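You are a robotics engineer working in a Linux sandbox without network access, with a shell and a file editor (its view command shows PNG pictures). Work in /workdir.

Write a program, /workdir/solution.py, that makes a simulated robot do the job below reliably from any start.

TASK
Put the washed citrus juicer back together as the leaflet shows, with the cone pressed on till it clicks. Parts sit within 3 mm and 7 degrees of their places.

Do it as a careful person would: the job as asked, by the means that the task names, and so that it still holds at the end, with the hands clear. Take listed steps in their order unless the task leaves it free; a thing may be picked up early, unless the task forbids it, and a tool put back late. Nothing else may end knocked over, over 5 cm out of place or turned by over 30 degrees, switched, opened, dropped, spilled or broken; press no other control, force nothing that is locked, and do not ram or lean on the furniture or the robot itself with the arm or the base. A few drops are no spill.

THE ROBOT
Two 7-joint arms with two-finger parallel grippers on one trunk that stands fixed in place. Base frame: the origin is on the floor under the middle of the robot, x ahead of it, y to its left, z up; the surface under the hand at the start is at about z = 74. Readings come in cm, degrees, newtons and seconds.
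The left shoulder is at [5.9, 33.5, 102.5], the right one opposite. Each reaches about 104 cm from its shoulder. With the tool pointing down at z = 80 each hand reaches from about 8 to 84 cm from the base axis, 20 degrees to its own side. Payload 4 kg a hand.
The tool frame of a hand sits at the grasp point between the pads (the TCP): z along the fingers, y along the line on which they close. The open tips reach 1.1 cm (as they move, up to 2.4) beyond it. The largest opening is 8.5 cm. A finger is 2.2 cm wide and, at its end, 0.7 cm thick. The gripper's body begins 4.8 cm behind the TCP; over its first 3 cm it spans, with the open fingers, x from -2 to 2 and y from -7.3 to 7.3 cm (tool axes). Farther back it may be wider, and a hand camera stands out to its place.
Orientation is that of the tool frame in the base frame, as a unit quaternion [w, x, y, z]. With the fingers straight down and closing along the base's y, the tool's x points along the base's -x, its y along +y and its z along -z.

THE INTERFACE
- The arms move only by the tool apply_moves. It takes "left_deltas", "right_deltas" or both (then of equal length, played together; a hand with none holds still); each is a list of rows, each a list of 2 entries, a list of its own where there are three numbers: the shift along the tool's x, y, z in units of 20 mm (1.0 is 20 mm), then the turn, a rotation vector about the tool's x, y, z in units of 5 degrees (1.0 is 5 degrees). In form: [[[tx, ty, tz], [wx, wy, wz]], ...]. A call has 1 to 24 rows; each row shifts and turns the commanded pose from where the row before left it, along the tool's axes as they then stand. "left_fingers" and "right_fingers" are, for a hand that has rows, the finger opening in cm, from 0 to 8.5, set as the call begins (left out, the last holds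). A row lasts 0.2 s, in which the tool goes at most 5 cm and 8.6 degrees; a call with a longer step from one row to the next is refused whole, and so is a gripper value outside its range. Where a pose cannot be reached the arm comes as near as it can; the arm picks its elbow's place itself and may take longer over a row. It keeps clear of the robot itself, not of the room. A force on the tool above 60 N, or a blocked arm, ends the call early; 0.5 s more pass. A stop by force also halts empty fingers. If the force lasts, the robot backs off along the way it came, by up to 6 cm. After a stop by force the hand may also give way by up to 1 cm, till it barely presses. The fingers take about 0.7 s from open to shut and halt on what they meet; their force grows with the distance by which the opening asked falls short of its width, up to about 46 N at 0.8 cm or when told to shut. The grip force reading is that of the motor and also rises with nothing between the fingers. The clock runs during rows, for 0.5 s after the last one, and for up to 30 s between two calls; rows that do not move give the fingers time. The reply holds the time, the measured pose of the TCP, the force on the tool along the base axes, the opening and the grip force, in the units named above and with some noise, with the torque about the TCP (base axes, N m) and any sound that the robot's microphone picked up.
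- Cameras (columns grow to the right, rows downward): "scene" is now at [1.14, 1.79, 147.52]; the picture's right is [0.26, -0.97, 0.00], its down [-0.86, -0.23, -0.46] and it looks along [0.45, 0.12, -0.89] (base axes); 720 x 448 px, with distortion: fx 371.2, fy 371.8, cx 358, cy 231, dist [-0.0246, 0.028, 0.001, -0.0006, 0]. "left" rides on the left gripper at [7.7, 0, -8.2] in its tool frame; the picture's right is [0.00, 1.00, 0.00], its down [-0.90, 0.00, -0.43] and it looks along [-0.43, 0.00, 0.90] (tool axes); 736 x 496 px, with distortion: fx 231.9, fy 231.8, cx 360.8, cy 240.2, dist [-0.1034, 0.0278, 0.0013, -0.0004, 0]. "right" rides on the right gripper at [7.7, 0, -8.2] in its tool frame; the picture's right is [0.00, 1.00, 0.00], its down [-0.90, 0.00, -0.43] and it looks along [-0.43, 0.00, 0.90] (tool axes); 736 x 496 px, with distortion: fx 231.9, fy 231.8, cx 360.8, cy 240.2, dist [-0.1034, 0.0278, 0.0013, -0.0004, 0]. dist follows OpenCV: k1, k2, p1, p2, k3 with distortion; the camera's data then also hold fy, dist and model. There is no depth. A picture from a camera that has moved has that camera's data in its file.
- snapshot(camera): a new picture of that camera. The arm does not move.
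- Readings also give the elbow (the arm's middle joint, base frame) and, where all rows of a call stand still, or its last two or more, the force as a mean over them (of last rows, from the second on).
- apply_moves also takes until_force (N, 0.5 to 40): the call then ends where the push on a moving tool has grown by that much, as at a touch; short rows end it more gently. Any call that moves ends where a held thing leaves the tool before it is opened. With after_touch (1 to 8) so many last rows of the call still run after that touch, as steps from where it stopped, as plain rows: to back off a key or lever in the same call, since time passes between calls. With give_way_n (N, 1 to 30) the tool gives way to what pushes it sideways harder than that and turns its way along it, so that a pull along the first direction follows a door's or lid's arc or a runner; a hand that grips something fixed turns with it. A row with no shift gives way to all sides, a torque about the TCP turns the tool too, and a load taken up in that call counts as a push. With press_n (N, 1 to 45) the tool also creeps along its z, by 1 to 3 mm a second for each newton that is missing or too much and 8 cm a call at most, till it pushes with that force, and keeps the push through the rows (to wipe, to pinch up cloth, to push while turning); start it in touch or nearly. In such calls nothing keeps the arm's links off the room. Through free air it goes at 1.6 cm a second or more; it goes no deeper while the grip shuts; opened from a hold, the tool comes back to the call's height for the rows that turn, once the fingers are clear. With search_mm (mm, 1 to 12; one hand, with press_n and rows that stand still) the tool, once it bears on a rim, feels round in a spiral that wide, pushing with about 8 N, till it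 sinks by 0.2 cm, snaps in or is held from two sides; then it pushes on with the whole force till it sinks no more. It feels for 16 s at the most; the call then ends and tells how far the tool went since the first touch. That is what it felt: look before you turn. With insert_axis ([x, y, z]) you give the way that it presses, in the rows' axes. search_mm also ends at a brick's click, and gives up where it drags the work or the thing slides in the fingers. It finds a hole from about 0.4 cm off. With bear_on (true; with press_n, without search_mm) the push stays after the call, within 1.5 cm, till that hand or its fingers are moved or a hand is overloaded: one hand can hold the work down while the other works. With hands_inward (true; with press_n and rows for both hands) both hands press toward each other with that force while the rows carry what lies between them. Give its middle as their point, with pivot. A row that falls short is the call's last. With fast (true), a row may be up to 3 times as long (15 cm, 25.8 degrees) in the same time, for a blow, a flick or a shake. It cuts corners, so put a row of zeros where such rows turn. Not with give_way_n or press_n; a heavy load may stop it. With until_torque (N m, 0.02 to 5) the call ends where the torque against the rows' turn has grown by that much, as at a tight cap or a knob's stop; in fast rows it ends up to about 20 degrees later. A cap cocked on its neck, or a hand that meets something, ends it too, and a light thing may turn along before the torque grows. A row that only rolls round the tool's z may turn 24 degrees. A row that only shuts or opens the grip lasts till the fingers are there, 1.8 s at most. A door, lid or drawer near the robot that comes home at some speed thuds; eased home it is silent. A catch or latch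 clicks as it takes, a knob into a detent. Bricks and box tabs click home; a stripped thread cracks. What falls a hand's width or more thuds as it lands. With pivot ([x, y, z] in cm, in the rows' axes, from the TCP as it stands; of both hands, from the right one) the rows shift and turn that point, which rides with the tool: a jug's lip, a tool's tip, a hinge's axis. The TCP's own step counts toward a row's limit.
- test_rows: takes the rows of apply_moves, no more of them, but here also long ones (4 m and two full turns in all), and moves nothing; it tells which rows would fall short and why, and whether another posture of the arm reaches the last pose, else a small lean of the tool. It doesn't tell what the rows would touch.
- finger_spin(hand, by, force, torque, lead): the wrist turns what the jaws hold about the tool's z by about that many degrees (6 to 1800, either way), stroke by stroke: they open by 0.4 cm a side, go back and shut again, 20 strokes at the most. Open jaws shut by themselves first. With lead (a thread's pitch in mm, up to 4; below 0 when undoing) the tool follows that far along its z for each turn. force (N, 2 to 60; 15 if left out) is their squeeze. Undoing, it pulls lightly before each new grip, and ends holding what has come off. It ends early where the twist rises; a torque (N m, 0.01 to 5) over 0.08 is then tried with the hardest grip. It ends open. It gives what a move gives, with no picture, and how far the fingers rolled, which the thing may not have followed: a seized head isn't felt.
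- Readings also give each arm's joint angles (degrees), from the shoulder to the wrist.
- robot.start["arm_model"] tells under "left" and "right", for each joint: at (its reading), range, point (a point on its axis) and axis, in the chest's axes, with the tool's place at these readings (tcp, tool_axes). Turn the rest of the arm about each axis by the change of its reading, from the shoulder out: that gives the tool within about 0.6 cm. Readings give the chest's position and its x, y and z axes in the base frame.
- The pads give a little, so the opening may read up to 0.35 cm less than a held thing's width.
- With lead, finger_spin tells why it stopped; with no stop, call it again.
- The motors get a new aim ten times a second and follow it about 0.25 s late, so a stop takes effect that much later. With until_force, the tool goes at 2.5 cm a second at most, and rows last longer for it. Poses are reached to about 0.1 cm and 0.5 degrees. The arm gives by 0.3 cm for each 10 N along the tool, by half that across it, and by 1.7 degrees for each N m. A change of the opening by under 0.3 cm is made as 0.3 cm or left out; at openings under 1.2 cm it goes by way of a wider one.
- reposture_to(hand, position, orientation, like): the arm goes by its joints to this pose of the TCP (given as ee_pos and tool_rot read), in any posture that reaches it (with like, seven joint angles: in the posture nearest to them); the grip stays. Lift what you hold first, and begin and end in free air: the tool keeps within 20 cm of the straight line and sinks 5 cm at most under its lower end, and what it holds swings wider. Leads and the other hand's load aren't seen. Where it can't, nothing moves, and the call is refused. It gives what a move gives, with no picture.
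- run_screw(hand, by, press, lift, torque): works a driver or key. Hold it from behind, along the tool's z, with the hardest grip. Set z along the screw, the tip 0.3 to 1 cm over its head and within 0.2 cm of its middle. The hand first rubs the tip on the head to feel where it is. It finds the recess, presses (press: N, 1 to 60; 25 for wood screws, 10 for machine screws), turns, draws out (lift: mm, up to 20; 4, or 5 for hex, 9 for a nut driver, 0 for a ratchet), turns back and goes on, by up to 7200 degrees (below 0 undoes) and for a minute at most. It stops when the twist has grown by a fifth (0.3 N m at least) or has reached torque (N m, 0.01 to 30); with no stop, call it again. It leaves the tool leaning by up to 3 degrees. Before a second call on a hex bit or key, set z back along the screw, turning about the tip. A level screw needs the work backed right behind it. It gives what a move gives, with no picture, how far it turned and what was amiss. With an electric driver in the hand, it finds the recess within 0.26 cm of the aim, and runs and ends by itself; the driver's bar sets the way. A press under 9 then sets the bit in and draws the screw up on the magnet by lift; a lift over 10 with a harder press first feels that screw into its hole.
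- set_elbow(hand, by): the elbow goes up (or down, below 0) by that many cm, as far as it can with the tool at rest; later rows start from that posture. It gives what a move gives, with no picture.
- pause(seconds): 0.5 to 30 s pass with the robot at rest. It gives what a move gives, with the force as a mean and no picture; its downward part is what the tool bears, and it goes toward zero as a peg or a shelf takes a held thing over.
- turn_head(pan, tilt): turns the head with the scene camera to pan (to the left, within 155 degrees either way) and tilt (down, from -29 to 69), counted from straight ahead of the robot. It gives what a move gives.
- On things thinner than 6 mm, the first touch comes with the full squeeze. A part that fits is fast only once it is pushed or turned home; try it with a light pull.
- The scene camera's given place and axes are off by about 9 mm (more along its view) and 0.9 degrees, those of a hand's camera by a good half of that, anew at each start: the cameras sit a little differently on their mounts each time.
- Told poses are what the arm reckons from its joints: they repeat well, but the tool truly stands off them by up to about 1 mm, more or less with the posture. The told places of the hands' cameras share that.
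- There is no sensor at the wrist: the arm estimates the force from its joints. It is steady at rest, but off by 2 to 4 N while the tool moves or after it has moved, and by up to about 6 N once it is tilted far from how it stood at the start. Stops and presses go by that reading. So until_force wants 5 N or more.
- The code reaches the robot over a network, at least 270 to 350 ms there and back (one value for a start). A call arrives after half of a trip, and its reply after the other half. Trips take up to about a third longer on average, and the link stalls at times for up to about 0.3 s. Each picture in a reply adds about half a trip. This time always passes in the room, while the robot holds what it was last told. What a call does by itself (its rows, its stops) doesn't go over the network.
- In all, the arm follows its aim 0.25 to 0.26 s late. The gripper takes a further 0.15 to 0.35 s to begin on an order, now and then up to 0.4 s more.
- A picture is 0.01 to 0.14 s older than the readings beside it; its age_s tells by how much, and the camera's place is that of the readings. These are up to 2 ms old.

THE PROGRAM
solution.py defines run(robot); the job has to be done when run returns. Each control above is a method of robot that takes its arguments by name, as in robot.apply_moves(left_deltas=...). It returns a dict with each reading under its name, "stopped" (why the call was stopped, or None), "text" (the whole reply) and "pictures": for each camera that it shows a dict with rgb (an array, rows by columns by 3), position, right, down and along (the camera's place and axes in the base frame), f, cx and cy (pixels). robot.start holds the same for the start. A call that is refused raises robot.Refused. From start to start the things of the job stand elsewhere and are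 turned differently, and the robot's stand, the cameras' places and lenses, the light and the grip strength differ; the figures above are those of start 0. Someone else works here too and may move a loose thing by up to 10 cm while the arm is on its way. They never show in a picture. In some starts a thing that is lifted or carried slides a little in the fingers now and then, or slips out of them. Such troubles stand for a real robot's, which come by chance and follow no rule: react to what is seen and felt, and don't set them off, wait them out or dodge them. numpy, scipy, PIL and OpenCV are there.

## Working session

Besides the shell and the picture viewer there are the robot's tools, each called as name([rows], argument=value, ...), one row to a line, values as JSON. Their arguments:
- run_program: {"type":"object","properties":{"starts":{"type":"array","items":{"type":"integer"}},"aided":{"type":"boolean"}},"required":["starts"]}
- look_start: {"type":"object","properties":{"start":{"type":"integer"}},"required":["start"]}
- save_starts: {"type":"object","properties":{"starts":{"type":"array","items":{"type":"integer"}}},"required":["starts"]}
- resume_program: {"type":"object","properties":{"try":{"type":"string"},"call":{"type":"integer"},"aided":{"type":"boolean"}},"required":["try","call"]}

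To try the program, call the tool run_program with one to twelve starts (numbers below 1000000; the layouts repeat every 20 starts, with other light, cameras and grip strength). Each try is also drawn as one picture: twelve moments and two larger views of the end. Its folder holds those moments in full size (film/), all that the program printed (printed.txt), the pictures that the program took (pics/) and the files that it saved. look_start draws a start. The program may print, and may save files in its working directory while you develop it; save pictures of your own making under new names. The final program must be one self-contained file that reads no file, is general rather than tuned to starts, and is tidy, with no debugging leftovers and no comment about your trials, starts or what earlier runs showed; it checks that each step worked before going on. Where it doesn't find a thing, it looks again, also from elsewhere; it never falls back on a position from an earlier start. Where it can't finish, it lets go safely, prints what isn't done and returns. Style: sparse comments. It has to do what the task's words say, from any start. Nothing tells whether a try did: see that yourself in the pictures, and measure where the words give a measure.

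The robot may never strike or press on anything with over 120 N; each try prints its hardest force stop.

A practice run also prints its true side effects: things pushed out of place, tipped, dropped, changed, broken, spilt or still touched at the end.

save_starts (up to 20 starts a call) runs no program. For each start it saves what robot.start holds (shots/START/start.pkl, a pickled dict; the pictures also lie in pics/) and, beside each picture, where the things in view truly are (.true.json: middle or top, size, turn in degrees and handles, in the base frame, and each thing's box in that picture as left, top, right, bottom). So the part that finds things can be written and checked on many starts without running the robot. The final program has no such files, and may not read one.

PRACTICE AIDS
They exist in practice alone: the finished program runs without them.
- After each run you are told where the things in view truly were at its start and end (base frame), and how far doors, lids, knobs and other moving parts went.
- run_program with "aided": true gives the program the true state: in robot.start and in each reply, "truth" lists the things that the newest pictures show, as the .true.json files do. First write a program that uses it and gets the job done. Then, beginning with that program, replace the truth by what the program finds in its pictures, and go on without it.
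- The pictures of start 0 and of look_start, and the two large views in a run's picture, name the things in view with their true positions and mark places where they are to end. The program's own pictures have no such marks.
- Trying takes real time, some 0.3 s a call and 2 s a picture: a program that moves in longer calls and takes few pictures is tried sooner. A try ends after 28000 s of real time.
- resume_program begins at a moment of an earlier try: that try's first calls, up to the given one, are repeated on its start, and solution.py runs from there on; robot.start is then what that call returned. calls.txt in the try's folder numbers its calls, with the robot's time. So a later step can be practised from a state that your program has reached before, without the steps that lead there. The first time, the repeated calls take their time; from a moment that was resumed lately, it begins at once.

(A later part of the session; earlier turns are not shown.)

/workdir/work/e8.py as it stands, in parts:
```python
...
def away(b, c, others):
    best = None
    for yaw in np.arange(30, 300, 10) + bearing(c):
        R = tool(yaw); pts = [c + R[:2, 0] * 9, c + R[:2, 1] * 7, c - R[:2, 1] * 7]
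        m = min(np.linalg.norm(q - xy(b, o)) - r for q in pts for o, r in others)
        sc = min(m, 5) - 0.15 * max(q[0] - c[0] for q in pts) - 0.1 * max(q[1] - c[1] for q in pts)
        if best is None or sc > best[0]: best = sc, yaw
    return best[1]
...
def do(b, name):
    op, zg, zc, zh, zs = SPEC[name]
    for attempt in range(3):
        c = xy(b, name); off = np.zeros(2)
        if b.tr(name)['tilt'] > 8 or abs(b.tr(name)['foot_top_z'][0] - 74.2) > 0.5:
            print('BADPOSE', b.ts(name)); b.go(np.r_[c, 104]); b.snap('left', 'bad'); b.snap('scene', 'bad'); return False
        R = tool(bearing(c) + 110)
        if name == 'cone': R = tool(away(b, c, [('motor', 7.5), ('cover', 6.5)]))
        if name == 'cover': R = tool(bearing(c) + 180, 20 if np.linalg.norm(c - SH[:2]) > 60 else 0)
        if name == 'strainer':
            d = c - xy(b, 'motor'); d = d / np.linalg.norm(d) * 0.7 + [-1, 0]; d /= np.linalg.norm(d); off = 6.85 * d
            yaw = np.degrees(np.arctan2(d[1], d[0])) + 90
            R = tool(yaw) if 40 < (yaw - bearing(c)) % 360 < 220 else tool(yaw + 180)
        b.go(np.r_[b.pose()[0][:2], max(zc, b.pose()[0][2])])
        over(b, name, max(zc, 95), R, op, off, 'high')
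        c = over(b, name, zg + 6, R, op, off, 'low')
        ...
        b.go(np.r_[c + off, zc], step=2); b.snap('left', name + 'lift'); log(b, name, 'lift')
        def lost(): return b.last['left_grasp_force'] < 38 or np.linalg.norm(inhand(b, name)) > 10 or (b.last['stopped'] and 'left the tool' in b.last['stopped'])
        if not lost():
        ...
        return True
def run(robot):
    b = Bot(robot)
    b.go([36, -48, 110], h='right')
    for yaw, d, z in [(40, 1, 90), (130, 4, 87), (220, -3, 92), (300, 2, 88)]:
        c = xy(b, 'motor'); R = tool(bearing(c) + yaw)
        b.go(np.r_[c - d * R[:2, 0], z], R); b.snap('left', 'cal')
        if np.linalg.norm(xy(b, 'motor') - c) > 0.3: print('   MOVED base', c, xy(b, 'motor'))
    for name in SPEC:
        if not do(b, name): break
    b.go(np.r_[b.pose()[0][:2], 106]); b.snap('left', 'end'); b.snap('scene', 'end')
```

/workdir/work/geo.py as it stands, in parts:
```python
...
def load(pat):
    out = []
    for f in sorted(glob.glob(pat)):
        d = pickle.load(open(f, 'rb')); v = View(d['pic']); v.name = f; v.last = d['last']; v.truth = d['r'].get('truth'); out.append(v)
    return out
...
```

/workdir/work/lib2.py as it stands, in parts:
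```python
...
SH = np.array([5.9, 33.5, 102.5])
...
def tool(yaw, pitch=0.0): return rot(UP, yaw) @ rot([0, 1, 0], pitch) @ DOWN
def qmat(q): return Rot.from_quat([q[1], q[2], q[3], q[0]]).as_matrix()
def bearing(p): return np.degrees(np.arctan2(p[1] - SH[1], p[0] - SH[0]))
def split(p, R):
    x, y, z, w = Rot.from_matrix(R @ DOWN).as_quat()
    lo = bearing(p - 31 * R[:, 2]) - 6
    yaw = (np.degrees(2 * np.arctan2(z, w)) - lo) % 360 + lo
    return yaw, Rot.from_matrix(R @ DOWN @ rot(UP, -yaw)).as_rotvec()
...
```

View /workdir/work/a.png

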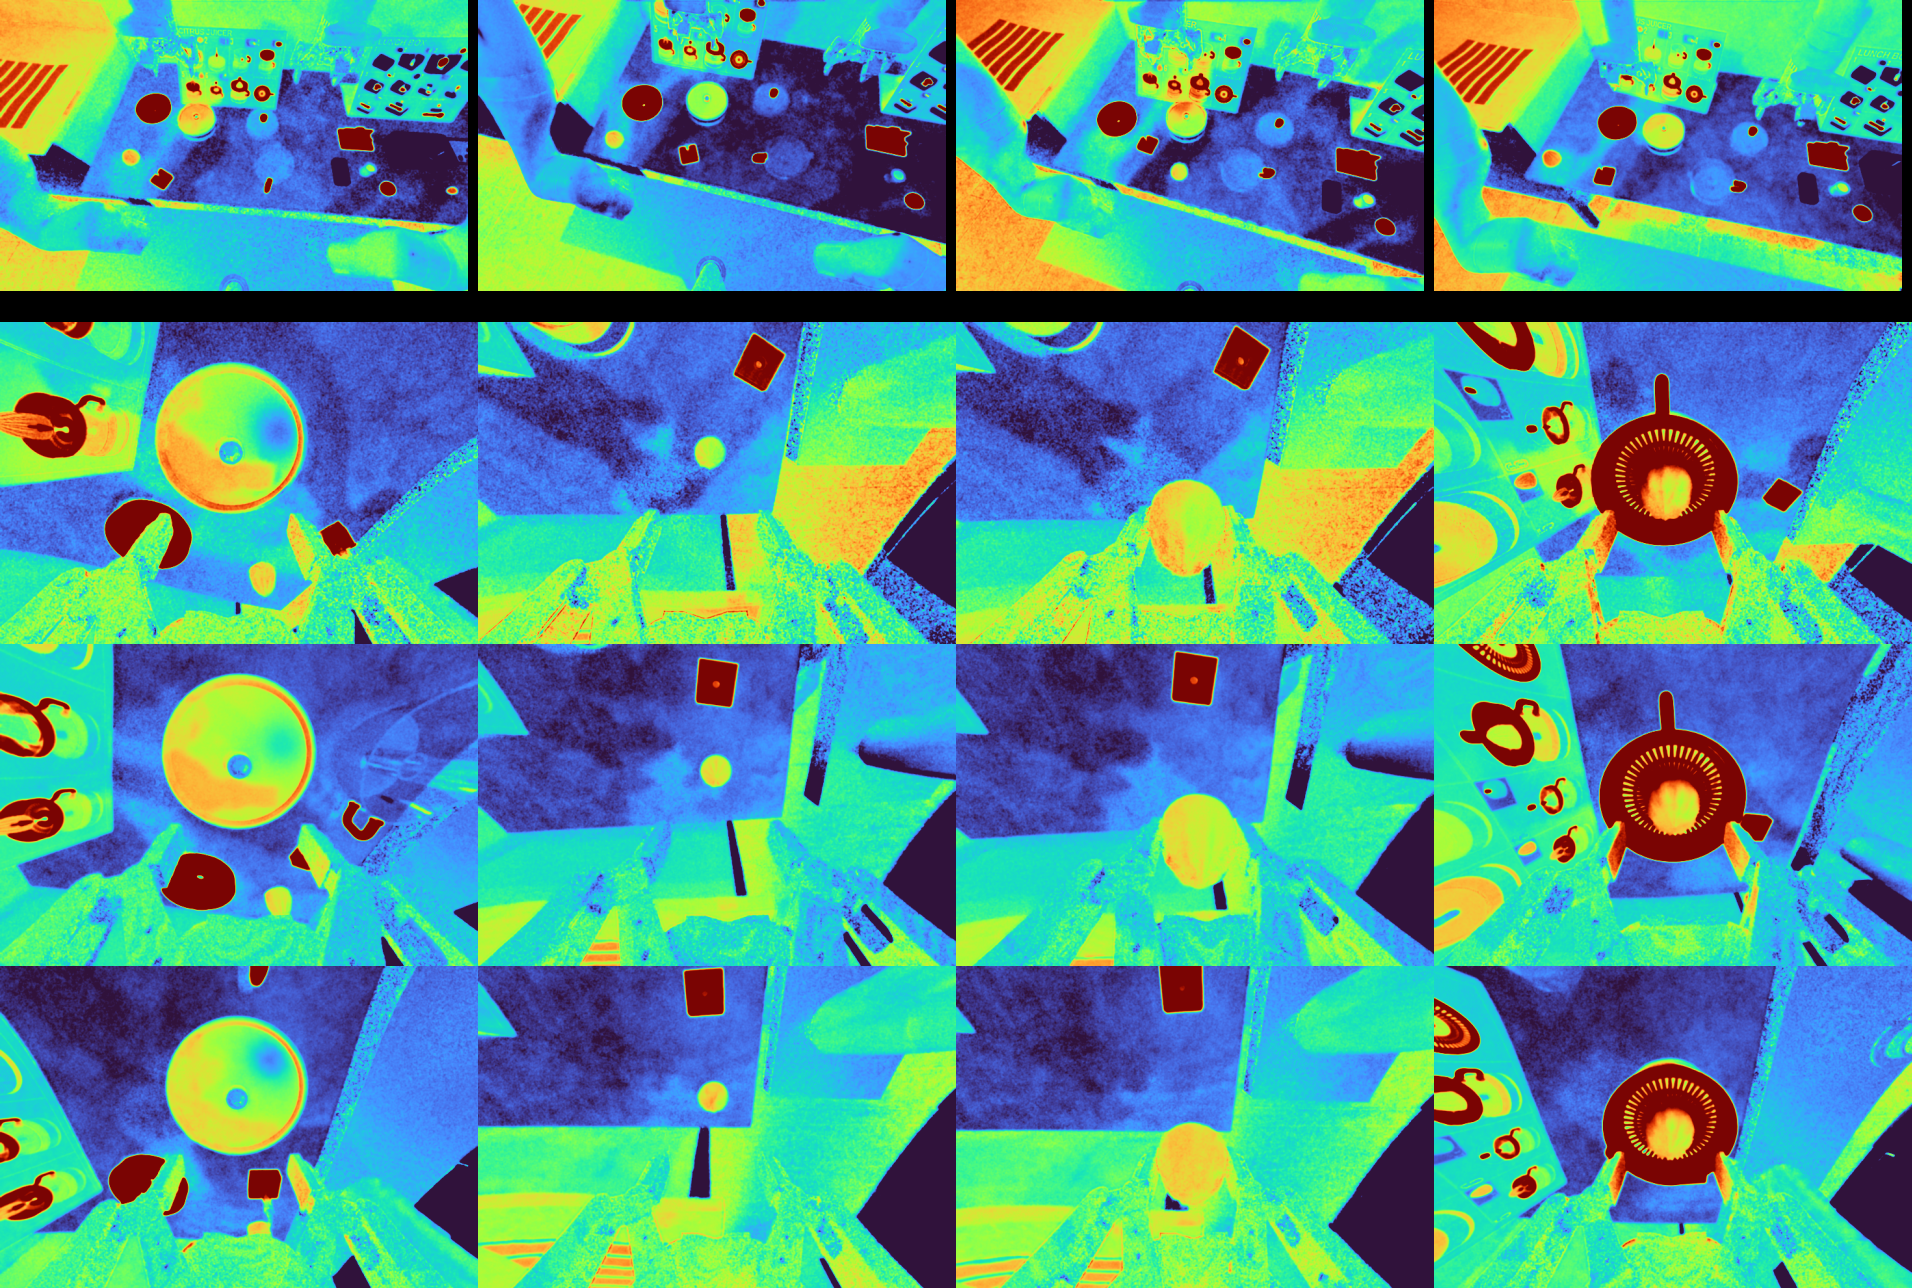

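```bash
cd /workdir; sed -e "s/b.last\['left_grasp_force'\] < 38 or /b.last['left_opening'] < 0.15 or /" work/e8.py > work/e9.py
python - <<'EOF'
s=open('/workdir/work/e9.py').read()
s=s.replace("def run(robot):\n","import builtins\ndef print(*a):\n    t=' '.join(map(str,a))\n    with open('log.txt','a') as f: f.write(t+'\\n')\n    if t.lstrip().startswith(('LOST','MOVED','BAD','HEARD [\\'thud')): builtins.print(t[:130])\ndef run(robot):\n")
s=s.replace("        if name == 'cone': R = tool(away(","        if name == 'drive' and np.linalg.norm(c - SH[:2]) < 30: R = tool(bearing(c) + 180, -18)\n        if name == 'cone': R = tool(away(")
open('/workdir/work/e9.py','w').write(s)
EOF
cat work/lib2.py work/e9.py > solution.py; python -c "import solution"
```

```text
(no output)
```

run_program(starts=[5,6,7,8,9,10], aided=true)

```text
start 5: the program ran to its end; ended at 187 s after 118 calls; force stops 0; side effects: none; picture: runs/011_start5/film.png
truly, at the start (base frame, cm): juicer motor base middle [44.6, 8.4, 77.9], turned 151.0 degrees; drive spindle middle [42.0, 23.9, 78.8], turned -126.0 degrees; juice jug middle [36.5, -12.5, 77.4], turned 3.0 degrees; pulp strainer middle [56.5, 30.3, 75.5], turned -103.0 degrees; dust cover middle [58.4, -12.4, 77.8], turned -89.0 degrees; reamer cone middle [29.6, 31.8, 76.6], turned -81.0 degrees; spindle holder middle [42.0, 23.9, 75.0], turned -126.0 degrees; leaflet middle [77.5, 13.9, 87.3], turned -90.0 degrees; ice pack middle [39.5, -46.5, 75.1], turned -90.0 degrees
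truly, at the end (base frame, cm): juicer motor base middle [44.6, 8.4, 77.9], turned 151.0 degrees; juice jug middle [45.4, 7.1, 83.6], turned -61.0 degrees; pulp strainer middle [44.7, 8.3, 87.5], turned -103.0 degrees; dust cover middle [44.7, 8.3, 91.2], turned -81.0 degrees; reamer cone middle [44.6, 8.4, 89.3], turned -86.0 degrees; spindle holder middle [42.0, 23.9, 75.0], turned -126.0 degrees; ice pack middle [39.5, -46.5, 75.1], turned -90.0 degrees; dressing pot middle [40.5, -56.0, 76.0], turned -90.0 degrees; short divider middle [52.3, -55.0, 77.4], turned -90.0 degrees; long divider middle [56.4, -55.0, 77.4], turned -90.0 degrees; leaflet middle [77.5, 13.9, 87.3], turned -90.0 degrees; peg rack middle [54.5, -55.0, 75.5], turned -90.0 degrees
   MOVED jug [ 35.05198717 -12.57588714] [38.45198717 -8.17588714]

start 6: the program ran to its end; ended at 189 s after 125 calls; force stops 0; side effects: none; picture: runs/011_start6/film.png
truly, at the start (base frame, cm): juicer motor base middle [49.2, 11.5, 77.9], turned -180.0 degrees; drive spindle middle [28.4, 17.5, 78.8], turned -76.0 degrees; juice jug middle [28.3, -17.7, 77.4], turned -87.0 degrees; pulp strainer middle [44.1, 32.3, 75.5], turned 160.0 degrees; dust cover middle [47.1, -12.6, 77.8], turned 26.0 degrees; reamer cone middle [26.7, 32.7, 76.6], turned 57.0 degrees; leaflet middle [71.6, -2.7, 87.3], turned -88.0 degrees; spindle holder middle [28.4, 17.5, 75.0], turned -76.0 degrees; ice pack middle [34.5, -46.5, 75.1], turned -90.0 degrees
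truly, at the end (base frame, cm): juicer motor base middle [49.2, 11.5, 77.9], turned -180.0 degrees; drive spindle middle [49.2, 11.4, 84.6], turned -59.0 degrees; juice jug middle [49.2, 10.1, 83.6], turned -88.0 degrees; pulp strainer middle [49.2, 11.3, 87.5], turned 160.0 degrees; dust cover middle [47.1, -12.6, 77.8], turned 26.0 degrees; reamer cone middle [26.7, 32.7, 76.6], turned 57.0 degrees; spindle holder middle [28.4, 17.5, 75.0], turned -76.0 degrees; ice pack middle [34.5, -46.5, 75.1], turned -90.0 degrees; dressing pot middle [35.5, -56.0, 76.0], turned -90.0 degrees; short divider middle [47.3, -55.0, 77.4], turned -90.0 degrees; long divider middle [51.4, -55.0, 77.4], turned -90.0 degrees; peg rack middle [49.5, -55.0, 75.5], turned -90.0 degrees; lunch box middle [44.5, -75.5, 77.0], turned -90.0 degrees
LOST strainer [44.1, 32.3, 75.5] yaw 162.0 tilt 0 z 74.0
LOST cone [26.7, 32.7, 76.6] yaw 57.0 tilt 0 z 74.0
LOST cone [26.7, 32.7, 76.6] yaw 57.0 tilt 0 z 74.0
LOST cone [26.7, 32.7, 76.6] yaw 57.0 tilt 0 z 74.0

start 7: the program ran to its end; ended at 190 s after 116 calls; force stops 0; side effects: none; picture: runs/011_start7/film.png
truly, at the start (base frame, cm): juicer motor base middle [47.2, 14.6, 77.9], turned 9.0 degrees; drive spindle middle [27.3, 16.1, 78.8], turned -63.0 degrees; juice jug middle [32.4, -14.2, 77.4], turned 104.0 degrees; pulp strainer middle [43.0, 38.7, 75.5], turned 9.0 degrees; dust cover middle [55.4, -8.0, 77.8], turned -92.0 degrees; reamer cone middle [26.4, 43.2, 76.6], turned 124.0 degrees; leaflet middle [74.6, 21.9, 87.3], turned -89.0 degrees; spindle holder middle [27.3, 16.1, 75.0], turned -63.0 degrees; ice pack middle [34.5, -41.5, 75.1], turned -90.0 degrees; short divider middle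 [47.3, -50.0, 77.4], turned -90.0 degrees; long divider middle [51.4, -50.0, 77.4], turned -90.0 degrees; peg rack middle [49.5, -50.0, 75.5], turned -90.0 degrees; dressing pot middle [35.5, -51.0, 76.0], turned -90.0 degrees
truly, at the end (base frame, cm): juicer motor base middle [47.1, 14.6, 77.9], turned 10.0 degrees; drive spindle middle [47.0, 14.7, 84.6], turned -50.0 degrees; juice jug middle [47.0, 13.3, 83.6], turned -94.0 degrees; pulp strainer middle [47.2, 14.4, 88.1], turned 4.0 degrees; dust cover middle [47.2, 14.2, 91.9], turned -76.0 degrees; reamer cone middle [44.2, 16.9, 89.5], turned 28.0 degrees; dressing pot middle [35.5, -51.0, 76.0], turned -90.0 degrees; short divider middle [47.3, -50.0, 77.4], turned -90.0 degrees; ice pack middle [34.5, -41.5, 75.1], turned -90.0 degrees; leaflet middle [74.6, 21.9, 87.3], turned -89.0 degrees; long divider middle [51.4, -50.0, 77.4], turned -90.0 degrees; spindle holder middle [27.3, 16.1, 75.0], turned -63.0 degrees; peg rack middle [49.5, -50.0, 75.5], turned -90.0 degrees; lunch box middle [44.5, -70.5, 77.0], turned -90.0 degrees

start 8: the program ran to its end; ended at 198 s after 133 calls; force stops 0; side effects: none; picture: runs/011_start8/film.png
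truly, at the start (base frame, cm): juicer motor base middle [47.7, 16.9, 77.9], turned -90.0 degrees; drive spindle middle [35.7, 28.2, 78.8], turned -95.0 degrees; juice jug middle [34.2, -7.6, 77.4], turned -80.0 degrees; pulp strainer middle [42.6, 43.3, 75.5], turned -36.0 degrees; dust cover middle [54.4, -15.6, 77.8], turned -160.0 degrees; reamer cone middle [28.8, 13.9, 76.6], turned -38.0 degrees; spindle holder middle [35.7, 28.2, 75.0], turned -95.0 degrees; leaflet middle [67.9, 21.1, 87.3], turned -87.0 degrees; ice pack middle [34.5, -36.5, 75.1], turned -90.0 degrees
truly, at the end (base frame, cm): juicer motor base middle [47.7, 16.9, 77.9], turned -90.0 degrees; drive spindle middle [47.7, 16.9, 84.6], turned -90.0 degrees; juice jug middle [47.7, 15.5, 83.6], turned -90.0 degrees; pulp strainer middle [47.8, 16.9, 87.5], turned -33.0 degrees; dust cover middle [47.9, 16.8, 91.2], turned -137.0 degrees; reamer cone middle [47.7, 16.9, 89.3], turned -37.0 degrees; leaflet middle [68.4, 20.9, 87.3], turned -88.0 degrees; dressing pot middle [35.5, -46.0, 76.0], turned -90.0 degrees; short divider middle [47.3, -45.0, 77.4], turned -90.0 degrees; spindle holder middle [35.7, 28.2, 75.0], turned -95.0 degrees; long divider middle [51.4, -45.0, 77.4], turned -90.0 degrees; ice pack middle [34.5, -36.5, 75.1], turned -90.0 degrees; peg rack middle [49.5, -45.0, 75.5], turned -90.0 degrees; lunch box middle [44.5, -65.5, 77.0], turned -90.0 degrees
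   MOVED strainer [42.6 43.3] [47.3 36.8]
   MOVED strainer [47.3 36.8] [49.5 35.2]
   MOVED strainer [49.5 35.2] [51.5 33.3]
LOST strainer [51.5, 33.3, 75.5] yaw -34.0 tilt 0 z 74.0

start 9: the program ran to its end; ended at 194 s after 128 calls; force stops 0; side effects: none; picture: runs/011_start9/film.png
truly, at the start (base frame, cm): juicer motor base middle [44.9, 12.5, 77.9], turned -89.0 degrees; drive spindle middle [35.0, 25.0, 78.8], turned -81.0 degrees; juice jug middle [30.9, -7.0, 77.4], turned 86.0 degrees; pulp strainer middle [31.9, 40.0, 75.5], turned 84.0 degrees; dust cover middle [47.7, -6.5, 77.8], turned -81.0 degrees; reamer cone middle [27.9, 14.8, 76.6], turned 156.0 degrees; spindle holder middle [35.0, 25.0, 75.0], turned -81.0 degrees; leaflet middle [72.8, 9.1, 87.3], turned -76.0 degrees
truly, at the end (base frame, cm): juicer motor base middle [44.9, 12.5, 77.9], turned -89.0 degrees; drive spindle middle [45.0, 12.5, 84.6], turned -89.0 degrees; juice jug middle [46.2, 13.0, 83.6], turned 26.0 degrees; pulp strainer middle [45.0, 12.4, 87.5], turned 79.0 degrees; dust cover middle [45.0, 12.4, 91.2], turned -69.0 degrees; reamer cone middle [45.0, 12.5, 89.3], turned 155.0 degrees; dressing pot middle [35.5, -51.0, 76.0], turned -90.0 degrees; short divider middle [47.3, -50.0, 77.4], turned -90.0 degrees; spindle holder middle [35.0, 25.0, 75.0], turned -81.0 degrees; ice pack middle [34.5, -41.5, 75.1], turned -90.0 degrees; leaflet middle [72.8, 9.1, 87.3], turned -76.0 degrees; long divider middle [51.4, -50.0, 77.4], turned -90.0 degrees; peg rack middle [49.5, -50.0, 75.5], turned -90.0 degrees; lunch box middle [44.5, -70.5, 77.0], turned -90.0 degrees
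LOST strainer [31.7, 40.5, 75.5] yaw 78.0 tilt 0 z 74.0

start 10: the program ran to its end; ended at 65 s after 55 calls; force stops 0; side effects: none; picture: runs/011_start10/film.png
truly, at the start (base frame, cm): juicer motor base middle [52.0, 20.0, 77.9], turned -113.0 degrees; drive spindle middle [37.0, 24.3, 78.8], turned -58.0 degrees; juice jug middle [36.8, -2.6, 77.4], turned -111.0 degrees; pulp strainer middle [54.4, 39.3, 75.5], turned 173.0 degrees; dust cover middle [57.9, -10.1, 77.8], turned -90.0 degrees; reamer cone middle [31.7, 34.8, 76.6], turned 51.0 degrees; spindle holder middle [37.0, 24.3, 75.0], turned -58.0 degrees; ice pack middle [39.5, -41.5, 75.1], turned -90.0 degrees; leaflet middle [79.0, 13.3, 87.3], turned -98.0 degrees; short divider middle [52.3, -50.0, 77.4], turned -90.0 degrees; long divider middle [56.4, -50.0, 77.4], turned -90.0 degrees
truly, at the end (base frame, cm): juicer motor base middle [52.0, 20.0, 77.9], turned -113.0 degrees; drive spindle middle [37.0, 24.3, 78.8], turned -58.0 degrees; juice jug middle [36.8, -2.6, 77.4], turned -111.0 degrees; pulp strainer middle [54.4, 39.3, 75.5], turned 173.0 degrees; dust cover middle [57.9, -10.1, 77.8], turned -90.0 degrees; reamer cone middle [31.7, 34.8, 76.6], turned 51.0 degrees; spindle holder middle [37.0, 24.3, 75.0], turned -58.0 degrees; dressing pot middle [40.5, -51.0, 76.0], turned -90.0 degrees; leaflet middle [79.0, 13.3, 87.3], turned -98.0 degrees; ice pack middle [39.5, -41.5, 75.1], turned -90.0 degrees; short divider middle [52.3, -50.0, 77.4], turned -90.0 degrees; long divider middle [56.4, -50.0, 77.4], turned -90.0 degrees; peg rack middle [54.5, -50.0, 75.5], turned -90.0 degrees; lunch box middle [49.5, -70.5, 77.0], turned -90.0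 degrees
LOST drive [37.0, 24.3, 78.8] yaw -58.0 tilt 0 z 74.4
LOST drive [37.0, 24.3, 78.8] yaw -58.0 tilt 0 z 74.4
LOST drive [37.0, 24.3, 78.8] yaw -58.0 tilt 0 z 74.4
```

```bash
cd /workdir; echo == 6; grep -A22 "strainer grip" runs/011_start6/log.txt | cut -c1-190 | head -24; echo == 7; grep -A12 "cone grip" runs/011_start7/log.txt | cut -c1-200; echo == 8; grep -A10 "MOVED strainer .42" runs/011_start8/log.txt | cut -c1-190; echo == 9; grep -A4 "strainer grip" runs/011_start9/log.txt | cut -c1-190|head -5; echo == 10; head -8 runs/011_start10/log.txt | cut -c1-190
```

```text
== 6
  strainer grip: inhand [ 0.05 -6.74  2.8 ] tilt 0 yaw 161.0 t 90.5 p [38.31, 35.85, 78.3] F [-0.3, 0.6, 1.0] op 0.42 gf 43.2
  strainer lift: inhand [ 0.08 -6.82  9.42] tilt 0 yaw 162.0 t 92.0 p [38.22, 35.79, 84.91] F [0.2, 0.3, 0.6] op 0.0 gf 37.5 STOP : the held thing left the tool; the comman
LOST strainer [44.1, 32.3, 75.5] yaw 162.0 tilt 0 z 74.0
  strainer grip: inhand [ 0.06 -6.82  2.87] tilt 0 yaw 161.0 t 108.9 p [38.14, 35.72, 78.34] F [1.3, 0.3, -0.1] op 0.42 gf 42.8
  strainer lift: inhand [ 0.01 -6.86  2.98] tilt 0 yaw 161.0 t 111.6 p [38.09, 35.7, 95.05] F [0.4, -0.1, -0.2] op 0.42 gf 43.5
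  strainer carried: inhand [-0.02 -6.8   2.86] tilt 0 yaw 161.0 t 115.2 p [43.14, 14.95, 94.95] F [0.1, 1.5, -0.7] op 0.42 gf 43.0
  strainer hover: inhand [-0.01 -6.78  2.91] tilt 0 yaw 161.0 t 116.8 p [43.24, 14.94, 94.78] F [0.0, 1.3, -0.2] op 0.42 gf 43.3
  strainer in: inhand [ 0.01 -6.82  2.79] tilt 0 yaw 161.0 t 120.5 p [43.22, 14.88, 90.27] F [1.4, 1.0, -0.2] op 0.42 gf 42.9 STOP ): the force on the tool changed by as muc
DONE strainer rel [ 0.  -0.2] strainer [49.2, 11.3, 87.5] yaw 160.0 tilt 0 z 86.0 baseyaw -180.0
  cone grip: inhand [-0.    0.08  6.  ] tilt 0 yaw 57.0 t 139.7 p [26.79, 32.67, 82.6] F [0.5, 0.2, 0.3] op 0.0 gf 34.1
   short by [ 0.11 -0.01  6.13] [-95.9, -34.9, -55.2, 124.9, -28.3, 78.3, 144.4]
  cone lift: inhand [ 0.12  0.04 22.53] tilt 0 yaw 57.0 t 142.4 p [26.81, 32.69, 99.13] F [0.1, 0.9, 0.8] op 0.0 gf 33.2
LOST cone [26.7, 32.7, 76.6] yaw 57.0 tilt 0 z 74.0
  cone grip: inhand [0.04 0.11 5.82] tilt 0 yaw 57.0 t 159.7 p [26.83, 32.72, 82.42] F [0.4, 0.1, 1.1] op 0.0 gf 35.1
   short by [0.2  0.02 6.  ] [-96.7, -35.3, -55.3, 125.0, -28.8, 78.4, 145.3]
  cone lift: inhand [ 0.12  0.17 22.4 ] tilt 0 yaw 57.0 t 162.3 p [26.9, 32.72, 99.0] F [0.8, 0.8, 0.5] op 0.0 gf 35.4
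LOST cone [26.7, 32.7, 76.6] yaw 57.0 tilt 0 z 74.0
  cone grip: inhand [-0.05  0.07  5.62] tilt 0 yaw 57.0 t 177.8 p [26.79, 32.66, 82.22] F [-0.2, 0.3, 0.5] op 0.0 gf 34.4
   short by [0.17 0.   5.77] [-97.0, -35.0, -55.9, 125.3, -28.9, 78.0, 145.3]
  cone lift: inhand [ 0.    0.04 22.17] tilt 0 yaw 57.0 t 180.5 p [26.87, 32.7, 98.77] F [1.7, 0.3, 0.9] op 0.0 gf 34.8
LOST cone [26.7, 32.7, 76.6] yaw 57.0 tilt 0 z 74.0
== 7
  cone grip: inhand [ 0.13  0.02 -0.09] tilt 0 yaw 124.0 t 127.1 p [26.43, 43.33, 76.51] F [1.2, -1.3, 1.4] op 5.56 gf 38.4
  cone lift: inhand [ 0.14  0.01 -0.11] tilt 0 yaw 124.0 t 129.8 p [26.32, 43.24, 92.99] F [2.5, -0.4, -0.8] op 5.56 gf 38.2
  cone carried: inhand [ 0.04  0.04 -0.15] tilt 0 yaw 124.0 t 134.9 p [47.14, 14.74, 92.85] F [1.1, -0.8, 0.7] op 5.56 gf 38.1
  cone hover: inhand [ 0.1   0.05 -0.06] tilt 0 yaw 124.0 t 136.6 p [47.16, 14.7, 92.44] F [1.6, -1.6, 1.4] op 5.56 gf 38.6
  cone in: inhand [ 0.11 -0.02 -0.1 ] tilt 0 yaw 124.0 t 139.0 p [47.19, 14.61, 91.5] F [0.7, -0.8, 1.9] op 5.56 gf 38.7 STOP : the force on the tool changed by as much
  top t 146.7 p [47.17, 14.64, 93.07] F [4.1, -1.9, 4.6] op 0.0 gf 31.9
  press t 148.4 p [47.12, 14.65, 92.5] F [2.2, -4.2, 2.7] op 0.0 gf 30.8
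  press t 150.1 p [47.18, 14.6, 92.16] F [3.4, -4.3, 2.8] op 0.0 gf 31.5
  press t 151.8 p [47.18, 14.46, 91.81] F [2.5, -5.7, 4.7] op 0.0 gf 31.2
  press t 153.5 p [47.13, 14.61, 91.41] F [1.9, -3.6, 5.1] op 0.0 gf 30.9
  press t 155.2 p [47.17, 14.61, 91.4] F [1.8, -2.8, 12.9] op 0.0 gf 29.1
DONE cone rel [-3.1  2.5] cone [44.0, 17.1, 89.0] yaw 13.0 tilt 119 z 85.3 baseyaw 10.0
  cover grip: inhand [-1.52  0.02  3.95] tilt 0 yaw -92.0 t 170.4 p [55.54, -7.93, 82.13] F [0.2, -0.3, 3.3] op 2.36 gf 38.6
== 8
   MOVED strainer [42.6 43.3] [47.3 36.8]
   MOVED strainer [47.3 36.8] [49.5 35.2]
   MOVED strainer [49.5 35.2] [51.5 33.3]
  strainer grip: inhand [ 0.6  -9.55  2.89] tilt 0 yaw -34.0 t 93.6 p [43.62, 38.75, 78.35] F [-1.3, -0.1, 2.0] op 0.0 gf 26.8
  strainer lift: inhand [-0.03 -6.85 19.55] tilt 0 yaw -34.0 t 96.2 p [45.52, 36.85, 95.01] F [-0.5, 0.6, -0.1] op 0.0 gf 26.9
LOST strainer [51.5, 33.3, 75.5] yaw -34.0 tilt 0 z 74.0
  strainer grip: inhand [-0.04 -6.78  2.8 ] tilt 0 yaw -33.0 t 111.8 p [46.21, 37.64, 78.31] F [-2.2, 1.0, 1.0] op 0.44 gf 33.1
  strainer lift: inhand [-0.09 -6.79  2.87] tilt 0 yaw -33.0 t 114.4 p [46.18, 37.6, 95.0] F [0.5, 0.6, -1.3] op 0.44 gf 33.4
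  strainer carried: inhand [-0.   -6.85  2.9 ] tilt 1 yaw -33.0 t 117.5 p [42.39, 21.11, 94.93] F [-0.7, 0.4, 0.6] op 0.44 gf 33.7
  strainer hover: inhand [ 0.02 -6.81  2.84] tilt 1 yaw -33.0 t 119.0 p [42.34, 21.2, 94.77] F [-0.5, -0.2, 1.0] op 0.44 gf 33.9
  strainer in: inhand [-0.02 -6.82  2.79] tilt 0 yaw -33.0 t 122.6 p [42.4, 21.18, 90.3] F [0.3, -0.9, 2.4] op 0.44 gf 33.5 STOP ): the force on the tool changed by as muc
== 9
  strainer grip: inhand [-0.03 -6.82  2.83] tilt 0 yaw 84.0 t 92.2 p [25.78, 43.11, 78.33] F [-0.8, -1.7, 1.4] op 0.44 gf 36.5
  strainer lift: inhand [-0.42 -6.53 11.27] tilt 0 yaw 78.0 t 93.9 p [25.69, 43.08, 86.77] F [-0.5, -1.1, -2.0] op 0.0 gf 32.2 STOP : the held thing left the tool; the comman
LOST strainer [31.7, 40.5, 75.5] yaw 78.0 tilt 0 z 74.0
  strainer grip: inhand [ 0.07 -6.8   2.82] tilt 0 yaw 79.0 t 110.3 p [25.72, 43.54, 78.33] F [-1.9, 0.4, -1.4] op 0.36 gf 36.2
  strainer lift: inhand [-0.04 -6.78  2.89] tilt 0 yaw 79.0 t 113.0 p [25.58, 43.53, 94.97] F [0.1, -0.8, -0.3] op 0.36 gf 35.5
== 10
   short by [ 1.91 -2.41  2.27] [52.1, 84.0, 118.3, 95.4, -80.7, 117.4, -175.0]
   short by [-2.51  0.16 -2.71] [52.1, 83.9, 118.2, 95.5, -80.6, 117.4, -175.3]
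   short by [-0.38  3.41  1.29] [52.1, 83.8, 118.2, 95.8, -80.4, 117.3, -175.4]
   short by [14.85 -2.71 -3.99] [52.1, 81.8, 118.9, 94.9, -78.5, 117.9, -175.5]
   short by [14.51 -2.56  4.42] [52.5, 81.9, 119.2, 96.6, -78.4, 117.5, -175.0]
  drive grip: inhand [ 8.29 11.78 11.67] tilt 0 yaw -58.0 t 22.6 p [51.01, 21.88, 90.7] F [1.2, 2.5, -0.1] op 0.0 gf 33.9
   short by [13.86 -2.19  3.11] [52.8, 77.5, 119.7, 95.1, -74.1, 117.5, -175.5]
  drive lift: inhand [ 8.36 11.57 15.09] tilt 0 yaw -58.0 t 24.1 p [50.86, 22.11, 94.11] F [0.5, 0.0, -0.9] op 0.0 gf 33.5
```

```bash
cd /workdir; cat > work/joints.py <<'EOF'
import sys; sys.path.insert(0,'work')
from geo import *
from lib2 import *
for pat in sys.argv[1:]:
  for v in load(pat):
    l=v.last; p=np.array(l['left_ee_pos']); R=qmat(l['left_tool_rot']); y,s=split(p,R); w=p-31*R[:,2]
    print(v.name[-32:-4].ljust(30), np.round(p), 'psi',round(y-bearing(w)),'d',round(np.linalg.norm(w-SH)), np.round(l['left_joint angles']).astype(int), np.round(l['left_elbow']))
EOF
python -c "
import pickle
for s in range(20):
    d=pickle.load(open(f'shots/{s}/start.pkl','rb')); print(s,d['left_joint angles'],d['left_ee_pos'],d['right_ee_pos'])"; python work/joints.py 'runs/011_start10/snap_0[1-5]*' 'runs/011_start8/snap_0[1-5]*' 'runs/011_start8/snap_*at.pkl' 'runs/011_start8/snap_*in.pkl' 'runs/011_start6/snap_*at.pkl'
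```

```text
0 [-7.5, 21.7, -27.5, 88.5, 10.4, 72.3, 158.6] [48.71, 24.07, 101.3] [42.69, -17.01, 107.67]
1 [122.7, -42.5, 77.9, 96.8, 41.5, 93.0, 133.5] [43.35, 32.94, 105.06] [44.53, -11.26, 106.8]
2 [-5.9, 12.6, -34.8, 83.3, 7.1, 86.4, 151.3] [41.89, 18.93, 110.78] [42.98, -16.3, 110.13]
3 [-38.7, 32.2, -72.9, 92.3, 31.4, 79.0, 142.1] [46.59, 28.11, 101.81] [49.42, -22.58, 103.18]
4 [-33.4, 28.0, -82.5, 89.4, 27.8, 87.1, 130.3] [41.22, 20.22, 107.63] [41.99, -18.72, 106.89]
5 [-2.4, 19.9, -21.4, 81.8, 7.2, 79.7, 160.8] [49.03, 23.32, 105.61] [42.47, -17.65, 108.21]
6 [-1.9, 27.6, -33.4, 77.0, 15.0, 79.7, 148.9] [51.36, 17.75, 103.53] [42.6, -17.31, 106.99]
7 [-6.0, 29.6, -39.3, 81.1, 18.8, 75.9, 145.9] [51.2, 18.17, 100.87] [49.46, -22.49, 100.92]
8 [-8.4, 13.7, -38.6, 85.5, 8.5, 83.8, 149.7] [41.97, 18.69, 109.2] [44.65, -11.1, 110.08]
9 [-9.5, 12.2, -37.2, 87.3, 7.2, 83.0, 152.1] [41.49, 19.78, 108.97] [44.55, -11.43, 110.84]
10 [35.4, 28.0, 67.6, 76.1, -25.7, 92.1, -151.5] [50.98, 36.49, 109.36] [52.5, -14.24, 102.84]
11 [1.9, 16.1, -30.7, 83.9, 8.2, 82.3, 147.2] [43.19, 15.89, 107.9] [48.93, -23.64, 100.67]
12 [-36.6, 25.9, -67.0, 84.6, 23.7, 85.0, 149.7] [46.54, 28.02, 107.19] [42.3, -17.94, 110.94]
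13 [-7.7, 26.0, -37.8, 77.7, 15.6, 81.6, 150.2] [50.52, 20.12, 105.11] [43.7, -14.37, 109.94]
14 [2.7, 23.8, -41.2, 80.3, 15.6, 81.6, 136.3] [44.67, 10.94, 105.83] [46.19, -28.63, 106.09]
15 [-19.3, 22.4, -41.1, 90.3, 15.3, 73.0, 155.9] [47.76, 25.96, 101.55] [44.63, -11.05, 107.21]
16 [-27.8, 19.5, -67.7, 83.8, 18.0, 88.5, 140.9] [41.5, 19.75, 110.81] [44.51, -11.49, 105.67]
17 [-35.5, 28.2, -61.9, 82.5, 24.8, 83.9, 153.9] [49.1, 30.65, 105.84] [52.64, -13.39, 100.98]
18 [-12.4, 24.8, -39.0, 84.7, 15.8, 76.1, 152.1] [49.4, 22.53, 102.48] [43.34, -15.43, 106.74]
19 [-6.3, 29.3, -39.8, 80.1, 18.8, 77.2, 146.0] [51.2, 18.24, 101.68] [49.56, -22.38, 101.72]
runs/011_start10/snap_01_cal   [53. 20. 90.] psi 39 d 52 [  55   51   76   93  -51   77 -176] [ 26.   6. 128.]
runs/011_start10/snap_02_cal   [52. 21. 89.] psi 57 d 51 [  52   84  118   95  -81  117 -175] [ 33.   1. 106.]
runs/011_start10/snap_03_cal   [52. 21. 89.] psi 57 d 51 [  52   84  118   96  -81  117 -175] [ 33.   1. 106.]
runs/011_start10/snap_04_cal   [52. 21. 89.] psi 57 d 51 [  52   84  118   96  -80  117 -175] [ 33.   1. 106.]
11_start10/snap_05_drivehigh   [52. 22. 91.] psi 58 d 51 [  52   82  119   95  -78  118 -176] [ 33.   1. 108.]
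runs/011_start8/snap_01_cal    [49. 17. 90.] psi 39 d 49 [  1  32 -30  97  18  56 125] [ 28.  33. 138.]
runs/011_start8/snap_02_cal    [46. 21. 87.] psi 126 d 45 [ 12  28  -6 106   4  46  51] [ 25.  29. 140.]
runs/011_start8/snap_03_cal    [51. 18. 92.] psi 217 d 52 [ 30  29  18  93 -10  59 -28] [ 24.  23. 139.]
runs/011_start8/snap_04_cal    [48. 15. 88.] psi 302 d 49 [  47   34   37  100  -24   55 -100] [ 22.  16. 137.]
011_start8/snap_05_drivehigh   [36. 28. 95.] psi 110 d 38 [ 15   6   7 120  -1  54  73] [ 10.  32. 144.]
s/011_start8/snap_07_driveat   [36. 28. 80.] psi 110 d 31 [ 13  25   6 132  -7  22  78] [ 24.  29. 140.]
uns/011_start8/snap_15_jugat   [34. -6. 80.] psi 110 d 49 [50 42 -7 98  7 42 64] [ 24.  12. 134.]
11_start8/snap_23_strainerat   [37. 47. 78.] psi 35 d 34 [-23  31   2 127  -4  22 150] [ 26.  42. 138.]
11_start8/snap_24_strainerat   [41. 40. 78.] psi 48 d 37 [ -8  33   5 122  -7  25 140] [ 29.  37. 138.]
11_start8/snap_25_strainerat   [44. 39. 78.] psi 51 d 39 [ -5  34   6 119  -7  27 137] [ 30.  36. 137.]
11_start8/snap_31_strainerat   [46. 38. 78.] psi 45 d 41 [ -4  36   4 114  -5  30 141] [ 31.  35. 136.]
ns/011_start8/snap_39_coneat   [29. 14. 76.] psi 40 d 30 [ 36  33  -6 134  14  14 127] [ 25.  20. 138.]
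s/011_start8/snap_48_coverat   [ 54. -16.  82.] psi 180 d 59 [ 51  50  11  76 -16  35  12] [ 27.   8. 129.]
s/011_start8/snap_11_drivein   [48. 17. 86.] psi 126 d 47 [ 25  31   6 102  -5  47  58] [ 26.  24. 139.]
uns/011_start8/snap_19_jugin   [48. 17. 86.] psi 67 d 47 [ 17  32  -7 102   5  47 109] [ 27.  27. 138.]
11_start8/snap_35_strainerin   [42. 21. 90.] psi 70 d 43 [ 18  20   1 111   0  49 112] [ 20.  29. 142.]
ns/011_start8/snap_43_conein   [48. 17. 89.] psi 21 d 48 [ 15  29  -9 100   6  52 154] [ 26.  28. 139.]
s/011_start8/snap_52_coverin   [48. 17. 96.] psi 180 d 41 [ 42  13  26 115 -13  34  13] [ 14.  27. 143.]
s/011_start6/snap_07_driveat   [28. 18. 80.] psi 180 d 38 [ 42  32  10 121  -6  45   8] [ 23.  18. 138.]
uns/011_start6/snap_15_jugat   [ 28. -16.  80.] psi 110 d 55 [ 59  47 -12  85  11  49  62] [ 22.   7. 131.]
11_start6/snap_23_strainerat   [38. 36. 78.] psi 56 d 33 [ -6  31  -2 129   4  20 121] [ 27.  36. 139.]
11_start6/snap_29_strainerat   [38. 36. 78.] psi 55 d 33 [ -8  31  -4 129   6  20 120] [ 27.  37. 139.]
ns/011_start6/snap_37_coneat   [27. 33. 83.] psi 91 d 24 [-124  -47  -86  145  -59   58  174] [ 23.   6. 130.]
ns/011_start6/snap_43_coneat   [27. 33. 82.] psi 90 d 24 [-125  -48  -86  145  -60   58  174] [ 23.   6. 130.]
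ns/011_start6/snap_49_coneat   [27. 33. 82.] psi 90 d 24 [-125  -48  -87  145  -60   58  175] [ 23.   6. 130.]
```

```bash
cd /workdir; python - <<'EOF'
import sys; sys.path.insert(0,'work')
from geo import *
prev=None
for v in load('runs/011_start8/snap*'):
    for t in v.truth or []:
        if t['name']=='leaflet' and t['centre'][0]>60 and t['centre'][1]>0:
            if t['centre']!=prev: print(v.name,t['centre'],t['yaw'],t['size'],v.last['left_ee_pos']); prev=t['centre']
for v in load('runs/011_start8/snap*strainer*')[:9]:
    print(v.name[-26:],v.last['t'],v.last['left_ee_pos'],[t['centre'] for t in v.truth if 'strainer' in t['name']])
EOF
```

```text
runs/011_start8/snap_01_cal.pkl [67.9, 21.1, 87.3] -87.0 [42.0, 19.3, 26.5] [48.58, 17.22, 89.97]
runs/011_start8/snap_25_strainerat.pkl [68.4, 20.9, 87.3] -88.0 [42.0, 19.3, 26.5] [43.61, 38.73, 78.34]
8/snap_21_strainerhigh.pkl 79.0 [36.6, 46.82, 94.92] [[42.6, 43.3, 75.5]]
t8/snap_22_strainerlow.pkl 80.9 [36.61, 46.66, 84.17] [[42.6, 43.3, 75.5]]
rt8/snap_23_strainerat.pkl 84.5 [36.71, 46.91, 78.31] [[47.3, 36.8, 75.5]]
rt8/snap_24_strainerat.pkl 89.1 [41.43, 40.38, 78.31] [[49.5, 35.2, 75.5]]
rt8/snap_25_strainerat.pkl 91.5 [43.61, 38.73, 78.34] [[51.5, 33.3, 75.5]]
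8/snap_26_strainerlift.pkl 96.2 [45.52, 36.85, 95.01] [[51.5, 33.3, 75.5]]
8/snap_29_strainerhigh.pkl 104.1 [46.19, 37.62, 94.99] [[51.5, 33.3, 75.5]]
t8/snap_30_strainerlow.pkl 106.0 [46.11, 37.6, 84.3] [[51.5, 33.3, 75.5]]
rt8/snap_31_strainerat.pkl 109.7 [46.2, 37.66, 78.3] [[51.5, 33.3, 75.5]]
```

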